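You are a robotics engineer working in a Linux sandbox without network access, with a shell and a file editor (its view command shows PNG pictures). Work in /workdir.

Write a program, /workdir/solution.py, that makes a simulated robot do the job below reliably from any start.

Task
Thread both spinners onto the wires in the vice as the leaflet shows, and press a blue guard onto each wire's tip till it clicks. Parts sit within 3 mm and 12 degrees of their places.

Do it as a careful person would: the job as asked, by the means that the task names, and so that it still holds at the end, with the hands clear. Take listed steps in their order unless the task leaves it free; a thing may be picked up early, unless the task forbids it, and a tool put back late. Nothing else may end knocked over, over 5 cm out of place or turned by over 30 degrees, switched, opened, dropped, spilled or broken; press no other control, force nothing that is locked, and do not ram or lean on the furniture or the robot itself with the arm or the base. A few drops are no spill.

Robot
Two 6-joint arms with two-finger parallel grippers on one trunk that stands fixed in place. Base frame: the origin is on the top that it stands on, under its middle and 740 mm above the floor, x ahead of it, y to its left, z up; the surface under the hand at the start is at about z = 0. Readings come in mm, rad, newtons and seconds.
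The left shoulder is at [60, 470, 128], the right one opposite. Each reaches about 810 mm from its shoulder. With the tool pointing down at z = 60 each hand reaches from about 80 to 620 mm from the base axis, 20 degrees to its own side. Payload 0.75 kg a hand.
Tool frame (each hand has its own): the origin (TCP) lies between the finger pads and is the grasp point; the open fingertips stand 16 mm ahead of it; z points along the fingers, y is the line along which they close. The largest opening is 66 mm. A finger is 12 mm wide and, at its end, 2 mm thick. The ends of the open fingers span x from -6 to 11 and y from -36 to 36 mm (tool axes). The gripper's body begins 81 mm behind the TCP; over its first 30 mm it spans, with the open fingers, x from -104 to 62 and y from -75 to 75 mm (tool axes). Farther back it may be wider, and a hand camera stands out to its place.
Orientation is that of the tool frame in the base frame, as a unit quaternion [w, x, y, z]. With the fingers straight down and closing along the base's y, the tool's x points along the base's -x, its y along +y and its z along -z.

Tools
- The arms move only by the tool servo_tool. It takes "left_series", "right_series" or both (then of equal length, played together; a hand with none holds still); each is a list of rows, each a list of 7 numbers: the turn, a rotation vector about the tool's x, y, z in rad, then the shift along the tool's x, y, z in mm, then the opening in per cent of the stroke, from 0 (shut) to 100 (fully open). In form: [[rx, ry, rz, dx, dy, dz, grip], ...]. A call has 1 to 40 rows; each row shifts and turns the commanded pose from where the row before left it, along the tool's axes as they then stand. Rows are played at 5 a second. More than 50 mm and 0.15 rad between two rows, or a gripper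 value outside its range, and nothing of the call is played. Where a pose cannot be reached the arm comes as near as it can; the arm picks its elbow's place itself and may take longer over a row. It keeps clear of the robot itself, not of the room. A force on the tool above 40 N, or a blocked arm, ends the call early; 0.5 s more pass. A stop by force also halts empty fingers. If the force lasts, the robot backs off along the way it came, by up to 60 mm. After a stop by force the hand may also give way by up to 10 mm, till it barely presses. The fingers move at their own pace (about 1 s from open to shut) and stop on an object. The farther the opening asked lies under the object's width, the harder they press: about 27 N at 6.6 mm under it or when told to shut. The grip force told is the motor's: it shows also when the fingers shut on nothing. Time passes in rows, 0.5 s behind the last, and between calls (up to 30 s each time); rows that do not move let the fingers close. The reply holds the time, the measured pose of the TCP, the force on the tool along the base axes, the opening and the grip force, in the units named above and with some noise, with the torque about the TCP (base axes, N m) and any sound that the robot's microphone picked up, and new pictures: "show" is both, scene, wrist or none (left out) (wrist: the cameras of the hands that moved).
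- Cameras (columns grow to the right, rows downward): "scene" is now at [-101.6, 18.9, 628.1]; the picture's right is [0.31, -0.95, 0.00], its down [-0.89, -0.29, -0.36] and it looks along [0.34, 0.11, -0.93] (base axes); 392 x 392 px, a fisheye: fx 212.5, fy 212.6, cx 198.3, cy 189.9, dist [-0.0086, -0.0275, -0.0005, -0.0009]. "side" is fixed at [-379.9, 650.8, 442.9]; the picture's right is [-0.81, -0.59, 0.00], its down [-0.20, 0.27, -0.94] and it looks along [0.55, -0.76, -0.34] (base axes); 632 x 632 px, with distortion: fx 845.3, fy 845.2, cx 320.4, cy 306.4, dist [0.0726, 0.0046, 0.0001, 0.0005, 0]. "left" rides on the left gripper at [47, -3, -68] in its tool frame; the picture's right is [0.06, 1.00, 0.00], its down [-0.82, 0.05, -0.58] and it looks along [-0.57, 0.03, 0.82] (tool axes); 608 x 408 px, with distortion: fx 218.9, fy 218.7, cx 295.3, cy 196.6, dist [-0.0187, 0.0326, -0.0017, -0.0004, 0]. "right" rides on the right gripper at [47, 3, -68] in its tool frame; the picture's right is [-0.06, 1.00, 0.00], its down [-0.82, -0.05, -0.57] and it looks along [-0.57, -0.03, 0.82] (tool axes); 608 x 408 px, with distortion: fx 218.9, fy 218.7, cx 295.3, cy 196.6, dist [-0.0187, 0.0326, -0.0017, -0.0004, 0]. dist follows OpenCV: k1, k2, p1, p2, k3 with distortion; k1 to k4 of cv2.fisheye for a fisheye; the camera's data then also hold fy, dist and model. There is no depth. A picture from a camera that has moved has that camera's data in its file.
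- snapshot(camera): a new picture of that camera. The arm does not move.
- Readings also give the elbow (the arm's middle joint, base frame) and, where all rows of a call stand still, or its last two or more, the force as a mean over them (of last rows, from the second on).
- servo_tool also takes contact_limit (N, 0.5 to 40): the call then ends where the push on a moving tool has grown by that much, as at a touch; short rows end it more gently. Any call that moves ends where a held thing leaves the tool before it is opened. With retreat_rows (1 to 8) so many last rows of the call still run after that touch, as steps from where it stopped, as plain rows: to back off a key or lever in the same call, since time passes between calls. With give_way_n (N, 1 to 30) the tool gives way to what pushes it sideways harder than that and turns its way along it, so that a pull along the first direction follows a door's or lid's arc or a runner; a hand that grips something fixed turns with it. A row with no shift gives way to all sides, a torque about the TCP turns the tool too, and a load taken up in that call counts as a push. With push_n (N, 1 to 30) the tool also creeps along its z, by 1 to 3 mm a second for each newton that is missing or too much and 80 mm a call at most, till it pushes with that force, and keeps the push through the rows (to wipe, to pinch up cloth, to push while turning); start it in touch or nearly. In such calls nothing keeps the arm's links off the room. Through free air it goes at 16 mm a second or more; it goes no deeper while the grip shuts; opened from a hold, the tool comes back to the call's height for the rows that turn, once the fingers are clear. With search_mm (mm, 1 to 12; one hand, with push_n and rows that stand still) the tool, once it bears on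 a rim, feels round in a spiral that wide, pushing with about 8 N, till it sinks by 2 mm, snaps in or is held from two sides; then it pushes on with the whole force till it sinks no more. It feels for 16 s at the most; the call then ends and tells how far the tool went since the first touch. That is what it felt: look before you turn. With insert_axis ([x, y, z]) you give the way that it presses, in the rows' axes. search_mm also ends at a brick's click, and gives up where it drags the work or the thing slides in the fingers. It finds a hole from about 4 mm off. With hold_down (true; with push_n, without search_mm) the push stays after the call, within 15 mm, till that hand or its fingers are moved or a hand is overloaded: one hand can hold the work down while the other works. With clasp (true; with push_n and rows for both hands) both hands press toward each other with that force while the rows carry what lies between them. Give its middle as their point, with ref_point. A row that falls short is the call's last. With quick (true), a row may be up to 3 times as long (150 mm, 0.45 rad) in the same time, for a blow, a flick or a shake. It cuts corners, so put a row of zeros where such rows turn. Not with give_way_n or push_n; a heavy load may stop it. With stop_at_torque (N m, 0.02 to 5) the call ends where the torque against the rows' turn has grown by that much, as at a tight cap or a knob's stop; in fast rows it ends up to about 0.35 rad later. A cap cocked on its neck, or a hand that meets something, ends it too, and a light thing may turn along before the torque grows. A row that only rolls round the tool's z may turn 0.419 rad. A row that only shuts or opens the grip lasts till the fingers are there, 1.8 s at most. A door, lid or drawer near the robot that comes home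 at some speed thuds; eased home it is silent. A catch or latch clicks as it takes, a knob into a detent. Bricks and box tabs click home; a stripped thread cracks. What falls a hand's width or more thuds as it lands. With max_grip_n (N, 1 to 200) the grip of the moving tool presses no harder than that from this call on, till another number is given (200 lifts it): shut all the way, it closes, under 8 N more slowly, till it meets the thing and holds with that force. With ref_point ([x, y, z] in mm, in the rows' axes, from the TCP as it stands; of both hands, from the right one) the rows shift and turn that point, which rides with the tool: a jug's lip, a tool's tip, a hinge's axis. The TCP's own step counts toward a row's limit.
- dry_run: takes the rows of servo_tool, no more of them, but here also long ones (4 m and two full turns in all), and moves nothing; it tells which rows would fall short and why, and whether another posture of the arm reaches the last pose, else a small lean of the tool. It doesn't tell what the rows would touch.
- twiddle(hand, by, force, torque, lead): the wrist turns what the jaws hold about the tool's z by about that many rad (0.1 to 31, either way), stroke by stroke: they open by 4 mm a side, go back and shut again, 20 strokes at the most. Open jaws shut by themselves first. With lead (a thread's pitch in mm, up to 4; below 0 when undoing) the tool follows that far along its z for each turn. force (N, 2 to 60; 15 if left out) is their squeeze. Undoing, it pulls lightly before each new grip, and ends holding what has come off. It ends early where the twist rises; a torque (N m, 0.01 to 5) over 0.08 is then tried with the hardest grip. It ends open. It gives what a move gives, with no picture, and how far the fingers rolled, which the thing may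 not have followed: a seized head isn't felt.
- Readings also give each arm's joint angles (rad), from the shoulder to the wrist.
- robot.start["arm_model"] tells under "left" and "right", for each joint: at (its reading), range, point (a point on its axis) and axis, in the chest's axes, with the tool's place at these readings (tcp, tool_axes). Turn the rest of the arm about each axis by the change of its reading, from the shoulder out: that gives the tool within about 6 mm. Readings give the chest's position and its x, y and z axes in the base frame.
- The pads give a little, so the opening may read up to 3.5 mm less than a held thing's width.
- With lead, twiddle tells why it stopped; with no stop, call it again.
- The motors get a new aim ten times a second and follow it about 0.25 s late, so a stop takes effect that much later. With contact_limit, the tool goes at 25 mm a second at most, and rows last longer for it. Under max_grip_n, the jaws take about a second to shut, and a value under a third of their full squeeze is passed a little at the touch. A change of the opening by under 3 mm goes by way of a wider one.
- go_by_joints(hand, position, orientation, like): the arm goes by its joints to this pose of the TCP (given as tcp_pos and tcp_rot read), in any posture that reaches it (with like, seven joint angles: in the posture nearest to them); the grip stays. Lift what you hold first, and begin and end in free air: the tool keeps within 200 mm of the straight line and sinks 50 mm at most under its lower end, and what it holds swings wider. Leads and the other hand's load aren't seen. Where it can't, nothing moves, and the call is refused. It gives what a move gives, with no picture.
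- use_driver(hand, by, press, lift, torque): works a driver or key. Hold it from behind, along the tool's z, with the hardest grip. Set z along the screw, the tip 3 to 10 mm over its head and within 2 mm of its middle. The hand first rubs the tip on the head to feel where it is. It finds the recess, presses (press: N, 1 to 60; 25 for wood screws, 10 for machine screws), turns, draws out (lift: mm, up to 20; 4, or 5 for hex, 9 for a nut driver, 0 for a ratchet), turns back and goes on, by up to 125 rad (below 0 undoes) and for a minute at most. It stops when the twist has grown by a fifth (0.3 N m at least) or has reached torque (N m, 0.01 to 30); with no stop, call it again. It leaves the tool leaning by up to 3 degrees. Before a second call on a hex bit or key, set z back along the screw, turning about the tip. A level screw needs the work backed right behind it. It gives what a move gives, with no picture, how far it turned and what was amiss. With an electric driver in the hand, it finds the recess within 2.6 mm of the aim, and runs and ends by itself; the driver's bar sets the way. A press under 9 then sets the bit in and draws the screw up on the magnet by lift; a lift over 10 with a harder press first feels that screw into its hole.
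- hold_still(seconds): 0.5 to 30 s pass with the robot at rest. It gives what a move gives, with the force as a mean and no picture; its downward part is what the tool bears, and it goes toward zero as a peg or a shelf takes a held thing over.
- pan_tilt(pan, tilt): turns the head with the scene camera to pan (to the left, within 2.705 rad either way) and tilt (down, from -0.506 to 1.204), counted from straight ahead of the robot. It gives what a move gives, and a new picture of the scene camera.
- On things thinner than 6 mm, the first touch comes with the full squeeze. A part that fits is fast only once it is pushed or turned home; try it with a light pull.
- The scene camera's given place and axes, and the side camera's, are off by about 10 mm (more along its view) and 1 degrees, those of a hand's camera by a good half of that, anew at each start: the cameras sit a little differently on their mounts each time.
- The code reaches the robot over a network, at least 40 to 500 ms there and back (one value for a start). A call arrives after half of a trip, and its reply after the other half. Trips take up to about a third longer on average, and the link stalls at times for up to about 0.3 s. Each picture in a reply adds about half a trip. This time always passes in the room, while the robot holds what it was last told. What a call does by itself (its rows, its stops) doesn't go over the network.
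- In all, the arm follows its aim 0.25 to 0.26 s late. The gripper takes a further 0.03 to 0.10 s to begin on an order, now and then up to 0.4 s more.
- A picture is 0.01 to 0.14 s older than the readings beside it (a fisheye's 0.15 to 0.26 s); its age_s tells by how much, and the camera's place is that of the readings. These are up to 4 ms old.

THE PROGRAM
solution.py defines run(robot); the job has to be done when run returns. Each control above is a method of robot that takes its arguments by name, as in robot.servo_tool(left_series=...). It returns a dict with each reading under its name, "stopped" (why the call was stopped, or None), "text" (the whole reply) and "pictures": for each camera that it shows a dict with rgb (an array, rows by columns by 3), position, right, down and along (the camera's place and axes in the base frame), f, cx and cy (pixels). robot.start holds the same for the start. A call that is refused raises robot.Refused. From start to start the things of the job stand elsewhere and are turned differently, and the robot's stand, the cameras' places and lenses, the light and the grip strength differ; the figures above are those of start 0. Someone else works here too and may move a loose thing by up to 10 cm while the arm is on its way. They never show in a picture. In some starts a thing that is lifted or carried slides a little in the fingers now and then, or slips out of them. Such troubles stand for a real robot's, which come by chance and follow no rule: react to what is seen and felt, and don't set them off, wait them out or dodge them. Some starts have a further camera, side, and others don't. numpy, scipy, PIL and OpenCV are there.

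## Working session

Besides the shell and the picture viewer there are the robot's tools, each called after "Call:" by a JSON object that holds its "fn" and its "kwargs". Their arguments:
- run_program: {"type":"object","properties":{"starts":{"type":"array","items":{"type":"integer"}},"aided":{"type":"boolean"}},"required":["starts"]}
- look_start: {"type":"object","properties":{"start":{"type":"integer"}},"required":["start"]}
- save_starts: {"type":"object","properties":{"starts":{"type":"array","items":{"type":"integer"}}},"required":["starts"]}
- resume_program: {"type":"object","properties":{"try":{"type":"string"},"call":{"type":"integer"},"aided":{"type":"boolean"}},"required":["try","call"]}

Start 0 reads:
t: 0.0
left_tcp_pos: [282.0, 310.2, 357.3]
left_tcp_rot: [-0.008, 0.001, 1.0, 0.005]
left_wrist_force: [0.1, 0.1, -0.5]
left_moment: [0.01, 0.01, 0.01]
left_width: 66.0
left_finger_force: 0.1
left_joint angles: [0.623, -0.185, 0.0, 1.332, 0.002, 2.012, 0.623]
left_elbow: [62.8, 467.1, 433.4]
right_tcp_pos: [286.4, -9.7, 227.8]
right_tcp_rot: [-0.005, -0.005, 1.0, -0.01]
right_wrist_force: [0.7, 0.0, 0.3]
right_moment: [-0.01, 0.03, 0.0]
right_width: 65.7
right_finger_force: 0.0
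right_joint angles: [1.114, 0.689, 0.0, 0.522, 0.002, 1.955, 1.101]
right_elbow: [166.2, -257.0, 323.7]
chest position: [0.0, 0.1, 128.1]
chest axes: [[1.0, 0.0, 0.0], [0.0, 1.0, 0.0], [0.0, 0.0, 1.0]]
head pan, tilt: [0.314, 1.201]
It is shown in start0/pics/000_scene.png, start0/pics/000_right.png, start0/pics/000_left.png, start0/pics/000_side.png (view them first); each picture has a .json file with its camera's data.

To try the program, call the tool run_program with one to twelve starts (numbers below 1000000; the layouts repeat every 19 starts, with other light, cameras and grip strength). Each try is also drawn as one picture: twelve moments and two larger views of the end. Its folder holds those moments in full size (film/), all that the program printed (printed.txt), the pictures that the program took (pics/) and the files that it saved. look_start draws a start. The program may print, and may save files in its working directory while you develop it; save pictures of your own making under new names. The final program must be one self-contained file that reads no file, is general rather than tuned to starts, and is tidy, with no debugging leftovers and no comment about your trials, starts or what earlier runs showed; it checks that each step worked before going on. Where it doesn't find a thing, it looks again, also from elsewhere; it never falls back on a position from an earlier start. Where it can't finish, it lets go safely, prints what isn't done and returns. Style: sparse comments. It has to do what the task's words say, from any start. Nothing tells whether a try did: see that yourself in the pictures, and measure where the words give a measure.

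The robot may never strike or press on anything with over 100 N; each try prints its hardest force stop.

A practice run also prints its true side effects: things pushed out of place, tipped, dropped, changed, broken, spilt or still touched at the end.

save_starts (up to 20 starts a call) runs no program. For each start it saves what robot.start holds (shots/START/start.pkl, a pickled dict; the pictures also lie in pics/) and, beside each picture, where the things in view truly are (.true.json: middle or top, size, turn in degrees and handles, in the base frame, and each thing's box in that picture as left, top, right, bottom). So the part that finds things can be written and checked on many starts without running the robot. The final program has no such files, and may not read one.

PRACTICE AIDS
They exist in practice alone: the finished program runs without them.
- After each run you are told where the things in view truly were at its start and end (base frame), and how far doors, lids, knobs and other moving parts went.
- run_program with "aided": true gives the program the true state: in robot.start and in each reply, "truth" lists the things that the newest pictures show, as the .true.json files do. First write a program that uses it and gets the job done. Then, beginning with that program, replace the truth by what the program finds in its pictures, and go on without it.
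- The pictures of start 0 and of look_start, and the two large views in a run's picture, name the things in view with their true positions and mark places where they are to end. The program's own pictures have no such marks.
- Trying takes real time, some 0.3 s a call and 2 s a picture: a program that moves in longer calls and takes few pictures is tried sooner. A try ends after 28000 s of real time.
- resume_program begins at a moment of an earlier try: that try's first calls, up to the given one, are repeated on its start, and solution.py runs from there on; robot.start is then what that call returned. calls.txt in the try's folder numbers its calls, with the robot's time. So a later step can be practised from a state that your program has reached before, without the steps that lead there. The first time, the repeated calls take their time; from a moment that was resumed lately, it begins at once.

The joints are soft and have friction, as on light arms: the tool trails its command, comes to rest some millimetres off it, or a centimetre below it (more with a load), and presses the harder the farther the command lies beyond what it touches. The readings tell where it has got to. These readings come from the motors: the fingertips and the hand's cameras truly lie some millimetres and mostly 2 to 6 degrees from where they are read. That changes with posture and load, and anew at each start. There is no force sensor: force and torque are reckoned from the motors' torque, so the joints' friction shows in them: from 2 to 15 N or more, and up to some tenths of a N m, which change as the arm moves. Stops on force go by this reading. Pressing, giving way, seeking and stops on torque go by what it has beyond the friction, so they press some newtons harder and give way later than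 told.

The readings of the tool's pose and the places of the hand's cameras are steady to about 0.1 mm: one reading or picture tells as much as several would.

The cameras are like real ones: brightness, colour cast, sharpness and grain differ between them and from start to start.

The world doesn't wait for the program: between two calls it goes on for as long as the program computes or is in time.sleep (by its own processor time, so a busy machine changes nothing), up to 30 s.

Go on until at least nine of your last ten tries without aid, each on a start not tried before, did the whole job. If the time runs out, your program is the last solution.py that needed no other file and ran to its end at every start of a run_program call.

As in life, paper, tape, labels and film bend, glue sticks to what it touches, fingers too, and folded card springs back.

```bash
cd /workdir; ls -laR . | head -60; cat start0/pics/*.json; nproc; free -g; python3 -c "import cv2, numpy, scipy; print(cv2.__version__, numpy.__version__, scipy.__version__)"
```

```text
.:
total 16
drwxr-xr-x  4 agent agent 4096 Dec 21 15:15 .
drwxr-xr-x 22 root  root  4096 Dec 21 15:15 ..
drwxr-xr-x  2 agent agent 4096 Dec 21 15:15 pics
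drwxr-xr-x  3 agent agent 4096 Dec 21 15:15 start0

./pics:
total 8
drwxr-xr-x 2 agent agent 4096 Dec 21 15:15 .
drwxr-xr-x 4 agent agent 4096 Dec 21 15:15 ..

./start0:
total 12
drwxr-xr-x 3 agent agent 4096 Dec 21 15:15 .
drwxr-xr-x 4 agent agent 4096 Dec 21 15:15 ..
drwxr-xr-x 2 agent agent 4096 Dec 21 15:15 pics

./start0/pics:
total 1296
drwxr-xr-x 2 agent agent   4096 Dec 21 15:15 .
drwxr-xr-x 3 agent agent   4096 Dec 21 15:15 ..
-rw-r--r-- 1 agent agent    273 Jan  1  1970 000_left.json
-rw-r--r-- 1 agent agent 292041 Jan  1  1970 000_left.png
-rw-r--r-- 1 agent agent    276 Jan  1  1970 000_right.json
-rw-r--r-- 1 agent agent 303707 Jan  1  1970 000_right.png
-rw-r--r-- 1 agent agent    273 Jan  1  1970 000_scene.json
-rw-r--r-- 1 agent agent 202235 Jan  1  1970 000_scene.png
-rw-r--r-- 1 agent agent    274 Jan  1  1970 000_side.json
-rw-r--r-- 1 agent agent 494597 Jan  1  1970 000_side.png
{"position": [236.0, 306.7, 426.6], "right": [-0.0585, 0.9982, 0.0109], "down": [0.8254, 0.0422, 0.563], "along": [0.5615, 0.042, -0.8264], "f": 218.9, "cx": 295.3, "cy": 196.6, "fy": 218.7, "dist": [-0.0187, 0.0326, -0.0017, -0.0004, 0], "model": "radial", "age_s": 0.043}{"position": [240.6, -6.3, 296.1], "right": [0.0488, 0.9986, -0.0206], "down": [0.8236, -0.0286, 0.5665], "along": [0.5651, -0.0446, -0.8238], "f": 218.9, "cx": 295.3, "cy": 196.6, "fy": 218.7, "dist": [-0.0187, 0.0326, -0.0017, -0.0004, 0], "model": "radial", "age_s": 0.021}{"position": [-101.6, 18.9, 628.1], "right": [0.3086, -0.9512, 0.0], "down": [-0.8866, -0.2876, -0.3624], "along": [0.3447, 0.1118, -0.932], "f": 212.5, "cx": 198.3, "cy": 189.9, "fy": 212.6, "dist": [-0.0086, -0.0275, -0.0005, -0.0009], "model": "fisheye", "age_s": 0.171}{"position": [-379.9, 650.8, 442.9], "right": [-0.8084, -0.5886, 0.0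], "down": [-0.1997, 0.2742, -0.9407], "along": [0.5537, -0.7605, -0.3392], "f": 845.3, "cx": 320.4, "cy": 306.4, "fy": 845.2, "dist": [0.0726, 0.0046, 0.0001, 0.0005, 0], "model": "radial", "age_s": 0.061}2
               total        used        free      shared  buff/cache   available
Mem:               3           0           3           0           0           3
Swap:              0           0           0
4.12.0 2.3.5 1.16.1
```

View /workdir/start0/pics/000_scene.png

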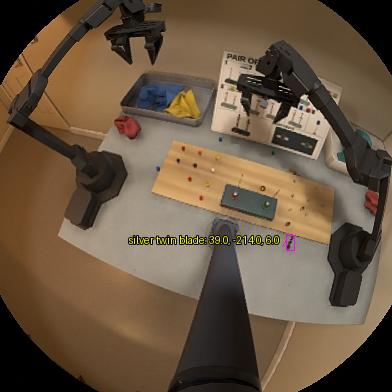

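View /workdir/start0/pics/000_right.png

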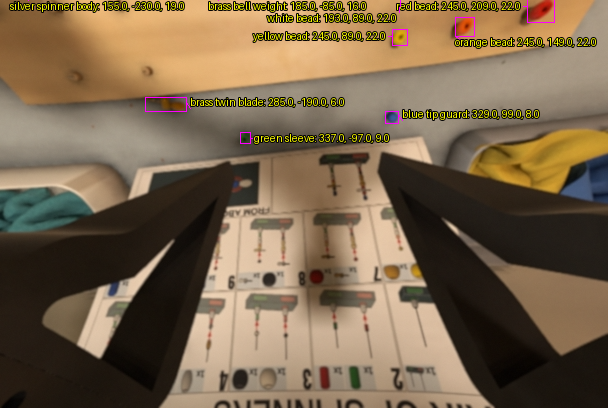

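View /workdir/start0/pics/000_left.png

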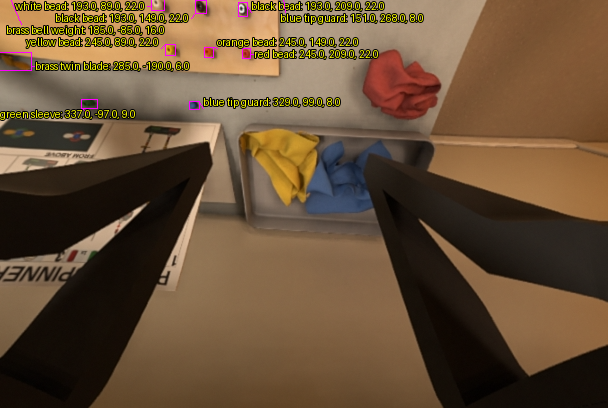

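View /workdir/start0/pics/000_side.png

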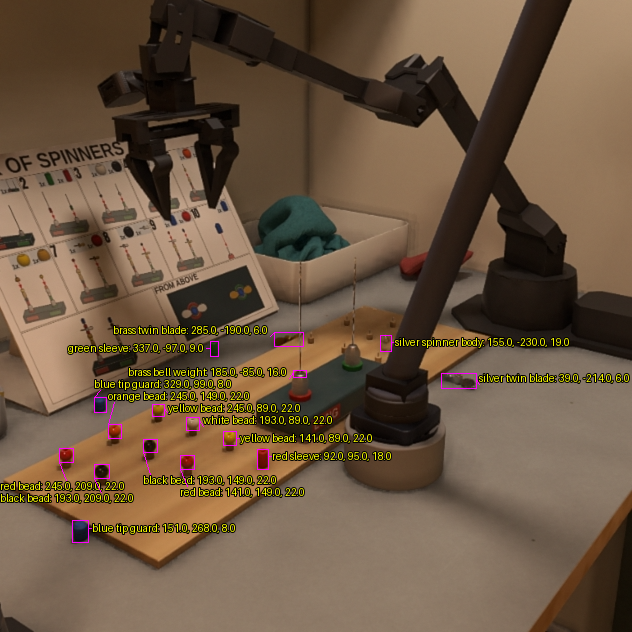

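Call:
{"fn": "save_starts", "kwargs": {"starts": [0,1,2,3,4,5,6,7,8,9,10,11,12,13,14,15,16,17,18]}}

```text
shots/0: start.pkl, pics/000_scene.true.json, pics/000_right.true.json, pics/000_left.true.json, pics/000_side.true.json
shots/1: start.pkl, pics/000_scene.true.json, pics/000_right.true.json, pics/000_left.true.json, pics/000_side.true.json
shots/2: start.pkl, pics/000_scene.true.json, pics/000_right.true.json, pics/000_left.true.json, pics/000_side.true.json
shots/3: start.pkl, pics/000_scene.true.json, pics/000_right.true.json, pics/000_left.true.json, pics/000_side.true.json
shots/4: start.pkl, pics/000_scene.true.json, pics/000_right.true.json, pics/000_left.true.json, pics/000_side.true.json
shots/5: start.pkl, pics/000_scene.true.json, pics/000_right.true.json, pics/000_left.true.json, pics/000_side.true.json
shots/6: start.pkl, pics/000_scene.true.json, pics/000_right.true.json, pics/000_left.true.json, pics/000_side.true.json
shots/7: start.pkl, pics/000_scene.true.json, pics/000_right.true.json, pics/000_left.true.json, pics/000_side.true.json
shots/8: start.pkl, pics/000_scene.true.json, pics/000_right.true.json, pics/000_left.true.json, pics/000_side.true.json
shots/9: start.pkl, pics/000_scene.true.json, pics/000_right.true.json, pics/000_left.true.json, pics/000_side.true.json
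shots/10: start.pkl, pics/000_scene.true.json, pics/000_right.true.json, pics/000_left.true.json, pics/000_side.true.json
shots/11: start.pkl, pics/000_scene.true.json, pics/000_right.true.json, pics/000_left.true.json, pics/000_side.true.json
shots/12: start.pkl, pics/000_scene.true.json, pics/000_right.true.json, pics/000_left.true.json, pics/000_side.true.json
shots/13: start.pkl, pics/000_scene.true.json, pics/000_right.true.json, pics/000_left.true.json, pics/000_side.true.json
shots/14: start.pkl, pics/000_scene.true.json, pics/000_right.true.json, pics/000_left.true.json, pics/000_side.true.json
shots/15: start.pkl, pics/000_scene.true.json, pics/000_right.true.json, pics/000_left.true.json, pics/000_side.true.json
shots/16: start.pkl, pics/000_scene.true.json, pics/000_right.true.json, pics/000_left.true.json, pics/000_side.true.json
shots/17: start.pkl, pics/000_scene.true.json, pics/000_right.true.json, pics/000_left.true.json, pics/000_side.true.json
shots/18: start.pkl, pics/000_scene.true.json, pics/000_right.true.json, pics/000_left.true.json, pics/000_side.true.json
```

Call:
{"fn": "look_start", "kwargs": {"start": 1}}

```text
t: 0.0
left_tcp_pos: [329.9, 124.8, 229.1]
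left_tcp_rot: [-0.007, 0.003, 1.0, 0.009]
left_wrist_force: [0.0, 0.5, -0.6]
left_moment: [-0.03, -0.03, 0.01]
left_width: 66.1
left_finger_force: 0.1
left_joint angles: [0.908, 0.295, 0.0, 1.171, 0.0, 1.696, 0.901]
left_elbow: [148.9, 358.3, 396.7]
right_tcp_pos: [348.6, -229.6, 229.9]
right_tcp_rot: [-0.009, -0.003, 1.0, -0.007]
right_wrist_force: [-1.0, -0.2, 0.0]
right_moment: [-0.01, 0.01, 0.0]
right_width: 65.8
right_finger_force: 0.0
right_joint angles: [0.695, 0.068, 0.0, 1.482, 0.0, 1.614, 0.688]
right_elbow: [120.5, -419.1, 423.9]
chest position: [-0.1, -0.1, 128.1]
chest axes: [[1.0, 0.0, 0.0], [0.0, 1.0, 0.0], [0.0, 0.0, 1.0]]
head pan, tilt: [-0.438, 0.955]
pictures: runs/002_start1/pics/000_scene.png, runs/002_start1/pics/000_right.png, runs/002_start1/pics/000_left.png, runs/002_start1/pics/000_side.png
```

```bash
cd /workdir; ls shots/0 shots/0/pics; python3 -c "
import pickle, json
s=pickle.load(open('shots/0/start.pkl','rb'))
for k,v in s.items():
    if k=='pictures':
        for c,p in v.items(): print(c,{a:(b if a!='rgb' else b.shape) for a,b in p.items()})
    else: print(k, v)
for c in ['scene','right','left','side']:
    print(c); print(open(f'shots/0/pics/000_{c}.true.json').read())
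"
```

```text
shots/0:
pics
start.pkl

shots/0/pics:
000_left.json
000_left.png
000_left.true.json
000_right.json
000_right.png
000_right.true.json
000_scene.json
000_scene.png
000_scene.true.json
000_side.json
000_side.png
000_side.true.json
stopped None
text t: 0.0
left_tcp_pos: [282.0, 310.2, 357.3]
left_tcp_rot: [-0.008, 0.001, 1.0, 0.005]
left_wrist_force: [0.1, 0.1, -0.5]
left_moment: [0.01, 0.01, 0.01]
left_width: 66.0
left_finger_force: 0.1
left_joint angles: [0.623, -0.185, 0.0, 1.332, 0.002, 2.012, 0.623]
left_elbow: [62.8, 467.1, 433.4]
right_tcp_pos: [286.4, -9.7, 227.8]
right_tcp_rot: [-0.005, -0.005, 1.0, -0.01]
right_wrist_force: [0.7, 0.0, 0.3]
right_moment: [-0.01, 0.03, 0.0]
right_width: 65.7
right_finger_force: 0.0
right_joint angles: [1.114, 0.689, 0.0, 0.522, 0.002, 1.955, 1.101]
right_elbow: [166.2, -257.0, 323.7]
chest position: [0.0, 0.1, 128.1]
chest axes: [[1.0, 0.0, 0.0], [0.0, 1.0, 0.0], [0.0, 0.0, 1.0]]
head pan, tilt: [0.314, 1.201]
t 0.0
left_tcp_pos [282.0, 310.2, 357.3]
left_tcp_rot [-0.008, 0.001, 1.0, 0.005]
left_wrist_force [0.1, 0.1, -0.5]
left_moment [0.01, 0.01, 0.01]
left_width 66.0
left_finger_force 0.1
left_joint angles [0.623, -0.185, 0.0, 1.332, 0.002, 2.012, 0.623]
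left_elbow [62.8, 467.1, 433.4]
right_tcp_pos [286.4, -9.7, 227.8]
right_tcp_rot [-0.005, -0.005, 1.0, -0.01]
right_wrist_force [0.7, 0.0, 0.3]
right_moment [-0.01, 0.03, 0.0]
right_width 65.7
right_finger_force 0.0
right_joint angles [1.114, 0.689, 0.0, 0.522, 0.002, 1.955, 1.101]
right_elbow [166.2, -257.0, 323.7]
chest position [0.0, 0.1, 128.1]
chest axes [[1.0, 0.0, 0.0], [0.0, 1.0, 0.0], [0.0, 0.0, 1.0]]
head pan, tilt [0.314, 1.201]
scene {'position': array([-101.6,   18.9,  628.1]), 'right': array([ 0.3086, -0.9512,  0.    ]), 'down': array([-0.8866, -0.2876, -0.3624]), 'along': array([ 0.3447,  0.1118, -0.932 ]), 'f': 212.5, 'cx': 198.3, 'cy': 189.9, 'fy': 212.6, 'dist': array([-0.0086, -0.0275, -0.0005, -0.0009]), 'model': 'fisheye', 'age_s': 0.171, 'rgb': (392, 392, 3)}
right {'position': array([240.6,  -6.3, 296.1]), 'right': array([ 0.0488,  0.9986, -0.0206]), 'down': array([ 0.8236, -0.0286,  0.5665]), 'along': array([ 0.5651, -0.0446, -0.8238]), 'f': 218.9, 'cx': 295.3, 'cy': 196.6, 'fy': 218.7, 'dist': array([-0.0187,  0.0326, -0.0017, -0.0004,  0.    ]), 'model': 'radial', 'age_s': 0.021, 'rgb': (408, 608, 3)}
left {'position': array([236. , 306.7, 426.6]), 'right': array([-0.0585,  0.9982,  0.0109]), 'down': array([0.8254, 0.0422, 0.563 ]), 'along': array([ 0.5615,  0.042 , -0.8264]), 'f': 218.9, 'cx': 295.3, 'cy': 196.6, 'fy': 218.7, 'dist': array([-0.0187,  0.0326, -0.0017, -0.0004,  0.    ]), 'model': 'radial', 'age_s': 0.043, 'rgb': (408, 608, 3)}
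side {'position': array([-379.9,  650.8,  442.9]), 'right': array([-0.8084, -0.5886,  0.    ]), 'down': array([-0.1997,  0.2742, -0.9407]), 'along': array([ 0.5537, -0.7605, -0.3392]), 'f': 845.3, 'cx': 320.4, 'cy': 306.4, 'fy': 845.2, 'dist': array([0.0726, 0.0046, 0.0001, 0.0005, 0.    ]), 'model': 'radial', 'age_s': 0.061, 'rgb': (632, 632, 3)}
arm_model {'left': {'at': [0.62396, -0.18431, 0.0, 1.33256, 0.0014, 2.01202, 0.62273], 'range': [[-3.05433, 3.05433], [-1.81514, 1.22173], [0.0, 0.0], [0.03491, 3.10669], [-3.05433, 3.05433], [-1.8326, 2.19911], [-3.05433, 3.05433]], 'point': [[60.0, 470.0, -48.0], [60.0, 470.0, 0.0], [60.0, 470.0, 0.0], [62.9, 467.9, 305.9], [210.9, 361.4, 387.9], [285.0, 308.1, 428.9], [283.3, 309.1, 324.2]], 'axis': [[0.0, 0.0, -1.0], [0.5842, 0.8116, 0.0], [0.0, 0.0, 0.0], [0.5842, 0.8116, 0.0], [-0.7402, 0.5328, -0.4101], [0.5847, 0.8113, -0.0013], [0.016, -0.0099, 0.9998]], 'slides': [False, False, False, False, False, False, False], 'tcp': [281.9, 310.0, 229.2], 'tool_axes': [[-0.9999, 0.001, 0.0152], [0.0011, 1.0, 0.0098], [-0.0152, 0.0099, -0.9998]]}, 'right': {'at': [1.113, 0.68906, 0.0, 0.52098, 0.00175, 1.95477, 1.10165], 'range': [[-3.05433, 3.05433], [-1.81514, 1.22173], [0.0, 0.0], [0.03491, 3.10669], [-3.05433, 3.05433], [-1.8326, 2.19911], [-3.05433, 3.05433]], 'point': [[60.0, -470.0, -48.0], [60.0, -470.0, 0.0], [60.0, -470.0, 0.0], [164.6, -257.7, 193.7], [247.4, -89.8, 264.3], [288.7, -5.9, 299.6], [287.5, -8.0, 194.9]], 'axis': [[0.0, 0.0, 1.0], [-0.897, 0.442, 0.0], [0.0, 0.0, 0.0], [-0.897, 0.442, 0.0], [0.4136, 0.8393, 0.3529], [-0.8973, 0.4415, 0.0016], [-0.0118, -0.0203, -0.9997]], 'slides': [False, False, False, False, False, False, False], 'tcp': [286.4, -9.9, 99.9], 'tool_axes': [[-0.9999, -0.011, 0.0112], [-0.0113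, 0.9997, -0.0201], [-0.011, -0.0203, -0.9997]]}}
scene
{"time_s": 0.0, "things": [{"name": "red sleeve", "centre": [92.0, 95.0, 18.0], "size": [10.0, 10.0, 18.0], "yaw": 121.0, "tilt": 0, "foot_top_z": [9.0, 27.0]}, {"name": "black bead", "centre": [193.0, 149.0, 22.0], "size": [13.0, 13.0, 10.0], "yaw": -90.0, "tilt": 0, "foot_top_z": [17.0, 27.0]}, {"name": "yellow bead", "centre": [245.0, 89.0, 22.0], "size": [13.0, 13.0, 10.0], "yaw": -90.0, "tilt": 0, "foot_top_z": [17.0, 27.0]}, {"name": "brass bell weight", "centre": [185.0, -85.0, 16.0], "size": [18.0, 18.0, 13.0], "yaw": 139.0, "tilt": 0, "foot_top_z": [9.0, 22.0]}, {"name": "red bead", "centre": [141.0, 149.0, 22.0], "size": [13.0, 13.0, 10.0], "yaw": -90.0, "tilt": 0, "foot_top_z": [17.0, 27.0]}, {"name": "silver twin blade", "centre": [39.0, -214.0, 6.0], "size": [49.0, 11.0, 12.0], "yaw": -9.0, "tilt": 0, "foot_top_z": [0.0, 12.0], "box": [286, 235, 294, 250]}, {"name": "red bead", "centre": [245.0, 209.0, 22.0], "size": [13.0, 13.0, 10.0], "yaw": -90.0, "tilt": 0, "foot_top_z": [17.0, 27.0]}, {"name": "green sleeve", "centre": [337.0, -97.0, 9.0], "size": [10.0, 10.0, 18.0], "yaw": 81.0, "tilt": 0, "foot_top_z": [0.0, 18.0]}, {"name": "white bead", "centre": [193.0, 89.0, 22.0], "size": [13.0, 13.0, 10.0], "yaw": -90.0, "tilt": 0, "foot_top_z": [17.0, 27.0]}, {"name": "silver spinner body", "centre": [155.0, -230.0, 19.0], "size": [14.0, 14.0, 20.0], "yaw": 57.0, "tilt": 0, "foot_top_z": [9.0, 29.0]}, {"name": "orange bead", "centre": [245.0, 149.0, 22.0], "size": [13.0, 13.0, 10.0], "yaw": -90.0, "tilt": 0, "foot_top_z": [17.0, 27.0]}, {"name": "yellow bead", "centre": [141.0, 89.0, 22.0], "size": [13.0, 13.0, 10.0], "yaw": -90.0, "tilt": 0, "foot_top_z": [17.0, 27.0]}, {"name": "brass twin blade", "centre":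 [285.0, -190.0, 6.0], "size": [49.0, 11.0, 12.0], "yaw": -106.0, "tilt": 97, "foot_top_z": [-1.0, 13.0]}, {"name": "black bead", "centre": [193.0, 209.0, 22.0], "size": [13.0, 13.0, 10.0], "yaw": -90.0, "tilt": 0, "foot_top_z": [17.0, 27.0]}, {"name": "blue tip guard", "centre": [151.0, 268.0, 8.0], "size": [12.0, 12.0, 16.0], "yaw": -160.0, "tilt": 0, "foot_top_z": [0.0, 16.0]}, {"name": "blue tip guard", "centre": [329.0, 99.0, 8.0], "size": [12.0, 12.0, 16.0], "yaw": -39.0, "tilt": 0, "foot_top_z": [0.0, 16.0]}]}
right
{"time_s": 0.0, "things": [{"name": "red sleeve", "centre": [92.0, 95.0, 18.0], "size": [10.0, 10.0, 18.0], "yaw": 121.0, "tilt": 0, "foot_top_z": [9.0, 27.0]}, {"name": "black bead", "centre": [193.0, 149.0, 22.0], "size": [13.0, 13.0, 10.0], "yaw": -90.0, "tilt": 0, "foot_top_z": [17.0, 27.0]}, {"name": "yellow bead", "centre": [245.0, 89.0, 22.0], "size": [13.0, 13.0, 10.0], "yaw": -90.0, "tilt": 0, "foot_top_z": [17.0, 27.0], "box": [392, 29, 407, 45]}, {"name": "brass bell weight", "centre": [185.0, -85.0, 16.0], "size": [18.0, 18.0, 13.0], "yaw": 139.0, "tilt": 0, "foot_top_z": [9.0, 22.0], "box": [208, -35, 229, -5]}, {"name": "red bead", "centre": [141.0, 149.0, 22.0], "size": [13.0, 13.0, 10.0], "yaw": -90.0, "tilt": 0, "foot_top_z": [17.0, 27.0]}, {"name": "silver twin blade", "centre": [39.0, -214.0, 6.0], "size": [49.0, 11.0, 12.0], "yaw": -9.0, "tilt": 0, "foot_top_z": [0.0, 12.0]}, {"name": "red bead", "centre": [245.0, 209.0, 22.0], "size": [13.0, 13.0, 10.0], "yaw": -90.0, "tilt": 0, "foot_top_z": [17.0, 27.0], "box": [527, -1, 554, 22]}, {"name": "green sleeve", "centre": [337.0, -97.0, 9.0], "size": [10.0, 10.0, 18.0], "yaw": 81.0, "tilt": 0, "foot_top_z": [0.0, 18.0], "box": [240, 132, 250, 143]}, {"name": "white bead", "centre": [193.0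, 89.0, 22.0], "size": [13.0, 13.0, 10.0], "yaw": -90.0, "tilt": 0, "foot_top_z": [17.0, 27.0], "box": [403, -45, 421, -29]}, {"name": "silver spinner body", "centre": [155.0, -230.0, 19.0], "size": [14.0, 14.0, 20.0], "yaw": 57.0, "tilt": 0, "foot_top_z": [9.0, 29.0], "box": [10, -69, 46, -51]}, {"name": "orange bead", "centre": [245.0, 149.0, 22.0], "size": [13.0, 13.0, 10.0], "yaw": -90.0, "tilt": 0, "foot_top_z": [17.0, 27.0], "box": [455, 17, 474, 36]}, {"name": "yellow bead", "centre": [141.0, 89.0, 22.0], "size": [13.0, 13.0, 10.0], "yaw": -90.0, "tilt": 0, "foot_top_z": [17.0, 27.0]}, {"name": "brass twin blade", "centre": [285.0, -190.0, 6.0], "size": [49.0, 11.0, 12.0], "yaw": -106.0, "tilt": 97, "foot_top_z": [-1.0, 13.0], "box": [145, 97, 186, 111]}, {"name": "black bead", "centre": [193.0, 209.0, 22.0], "size": [13.0, 13.0, 10.0], "yaw": -90.0, "tilt": 0, "foot_top_z": [17.0, 27.0]}, {"name": "blue tip guard", "centre": [151.0, 268.0, 8.0], "size": [12.0, 12.0, 16.0], "yaw": -160.0, "tilt": 0, "foot_top_z": [0.0, 16.0]}, {"name": "blue tip guard", "centre": [329.0, 99.0, 8.0], "size": [12.0, 12.0, 16.0], "yaw": -39.0, "tilt": 0, "foot_top_z": [0.0, 16.0], "box": [385, 111, 398, 123]}]}
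left
{"time_s": 0.0, "things": [{"name": "red sleeve", "centre": [92.0, 95.0, 18.0], "size": [10.0, 10.0, 18.0], "yaw": 121.0, "tilt": 0, "foot_top_z": [9.0, 27.0]}, {"name": "black bead", "centre": [193.0, 149.0, 22.0], "size": [13.0, 13.0, 10.0], "yaw": -90.0, "tilt": 0, "foot_top_z": [17.0, 27.0], "box": [195, 0, 206, 13]}, {"name": "yellow bead", "centre": [245.0, 89.0, 22.0], "size": [13.0, 13.0, 10.0], "yaw": -90.0, "tilt": 0, "foot_top_z": [17.0, 27.0], "box": [165, 44, 175, 55]}, {"name": "brass bell weight", "centre": [185.0, -85.0, 16.0], "size": [18.0, 18.0, 13.0], "yaw": 139.0, "tilt": 0, "foot_top_z": [9.0, 22.0], "box": [6, -37, 36, -11]}, {"name": "red bead", "centre": [141.0, 149.0, 22.0], "size": [13.0, 13.0, 10.0], "yaw": -90.0, "tilt": 0, "foot_top_z": [17.0, 27.0]}, {"name": "silver twin blade", "centre": [39.0, -214.0, 6.0], "size": [49.0, 11.0, 12.0], "yaw": -9.0, "tilt": 0, "foot_top_z": [0.0, 12.0]}, {"name": "red bead", "centre": [245.0, 209.0, 22.0], "size": [13.0, 13.0, 10.0], "yaw": -90.0, "tilt": 0, "foot_top_z": [17.0, 27.0], "box": [242, 48, 250, 58]}, {"name": "green sleeve", "centre": [337.0, -97.0, 9.0], "size": [10.0, 10.0, 18.0], "yaw": 81.0, "tilt": 0, "foot_top_z": [0.0, 18.0], "box": [81, 99, 97, 108]}, {"name": "white bead", "centre": [193.0, 89.0, 22.0], "size": [13.0, 13.0, 10.0], "yaw": -90.0, "tilt": 0, "foot_top_z": [17.0, 27.0], "box": [151, -4, 164, 10]}, {"name": "silver spinner body", "centre": [155.0, -230.0, 19.0], "size": [14.0, 14.0, 20.0], "yaw": 57.0, "tilt": 0, "foot_top_z": [9.0, 29.0]}, {"name": "orange bead", "centre": [245.0, 149.0, 22.0], "size": [13.0, 13.0, 10.0], "yaw": -90.0, "tilt": 0, "foot_top_z": [17.0, 27.0], "box": [204, 47, 213, 57]}, {"name": "yellow bead", "centre": [141.0, 89.0, 22.0], "size": [13.0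, 13.0, 10.0], "yaw": -90.0, "tilt": 0, "foot_top_z": [17.0, 27.0]}, {"name": "brass twin blade", "centre": [285.0, -190.0, 6.0], "size": [49.0, 11.0, 12.0], "yaw": -106.0, "tilt": 97, "foot_top_z": [-1.0, 13.0], "box": [-14, 52, 31, 70]}, {"name": "black bead", "centre": [193.0, 209.0, 22.0], "size": [13.0, 13.0, 10.0], "yaw": -90.0, "tilt": 0, "foot_top_z": [17.0, 27.0], "box": [238, 2, 247, 16]}, {"name": "blue tip guard", "centre": [151.0, 268.0, 8.0], "size": [12.0, 12.0, 16.0], "yaw": -160.0, "tilt": 0, "foot_top_z": [0.0, 16.0], "box": [280, -39, 290, -23]}, {"name": "blue tip guard", "centre": [329.0, 99.0, 8.0], "size": [12.0, 12.0, 16.0], "yaw": -39.0, "tilt": 0, "foot_top_z": [0.0, 16.0], "box": [189, 101, 199, 109]}]}
side
{"time_s": 0.0, "things": [{"name": "red sleeve", "centre": [92.0, 95.0, 18.0], "size": [10.0, 10.0, 18.0], "yaw": 121.0, "tilt": 0, "foot_top_z": [9.0, 27.0], "box": [257, 449, 268, 469]}, {"name": "black bead", "centre": [193.0, 149.0, 22.0], "size": [13.0, 13.0, 10.0], "yaw": -90.0, "tilt": 0, "foot_top_z": [17.0, 27.0], "box": [143, 439, 157, 452]}, {"name": "yellow bead", "centre": [245.0, 89.0, 22.0], "size": [13.0, 13.0, 10.0], "yaw": -90.0, "tilt": 0, "foot_top_z": [17.0, 27.0], "box": [152, 404, 164, 416]}, {"name": "brass bell weight", "centre": [185.0, -85.0, 16.0], "size": [18.0, 18.0, 13.0], "yaw": 139.0, "tilt": 0, "foot_top_z": [9.0, 22.0], "box": [293, 370, 306, 377]}, {"name": "red bead", "centre": [141.0, 149.0, 22.0], "size": [13.0, 13.0, 10.0], "yaw": -90.0, "tilt": 0, "foot_top_z": [17.0, 27.0], "box": [180, 455, 194, 469]}, {"name": "silver twin blade", "centre": [39.0, -214.0, 6.0], "size": [49.0, 11.0, 12.0], "yaw": -9.0, "tilt": 0, "foot_top_z": [0.0, 12.0], "box": [441, 373, 476, 388]}, {"name": "red bead", "centre":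 [245.0, 209.0, 22.0], "size": [13.0, 13.0, 10.0], "yaw": -90.0, "tilt": 0, "foot_top_z": [17.0, 27.0], "box": [59, 448, 73, 462]}, {"name": "green sleeve", "centre": [337.0, -97.0, 9.0], "size": [10.0, 10.0, 18.0], "yaw": 81.0, "tilt": 0, "foot_top_z": [0.0, 18.0], "box": [210, 341, 218, 356]}, {"name": "white bead", "centre": [193.0, 89.0, 22.0], "size": [13.0, 13.0, 10.0], "yaw": -90.0, "tilt": 0, "foot_top_z": [17.0, 27.0], "box": [186, 417, 199, 430]}, {"name": "silver spinner body", "centre": [155.0, -230.0, 19.0], "size": [14.0, 14.0, 20.0], "yaw": 57.0, "tilt": 0, "foot_top_z": [9.0, 29.0], "box": [380, 335, 391, 351]}, {"name": "orange bead", "centre": [245.0, 149.0, 22.0], "size": [13.0, 13.0, 10.0], "yaw": -90.0, "tilt": 0, "foot_top_z": [17.0, 27.0], "box": [108, 424, 121, 438]}, {"name": "yellow bead", "centre": [141.0, 89.0, 22.0], "size": [13.0, 13.0, 10.0], "yaw": -90.0, "tilt": 0, "foot_top_z": [17.0, 27.0], "box": [223, 431, 236, 445]}, {"name": "brass twin blade", "centre": [285.0, -190.0, 6.0], "size": [49.0, 11.0, 12.0], "yaw": -106.0, "tilt": 97, "foot_top_z": [-1.0, 13.0], "box": [274, 332, 303, 346]}, {"name": "black bead", "centre": [193.0, 209.0, 22.0], "size": [13.0, 13.0, 10.0], "yaw": -90.0, "tilt": 0, "foot_top_z": [17.0, 27.0], "box": [94, 464, 109, 478]}, {"name": "blue tip guard", "centre": [151.0, 268.0, 8.0], "size": [12.0, 12.0, 16.0], "yaw": -160.0, "tilt": 0, "foot_top_z": [0.0, 16.0], "box": [72, 520, 88, 542]}, {"name": "blue tip guard", "centre": [329.0, 99.0, 8.0], "size": [12.0, 12.0, 16.0], "yaw": -39.0, "tilt": 0, "foot_top_z": [0.0, 16.0], "box": [94, 397, 106, 412]}]}
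```

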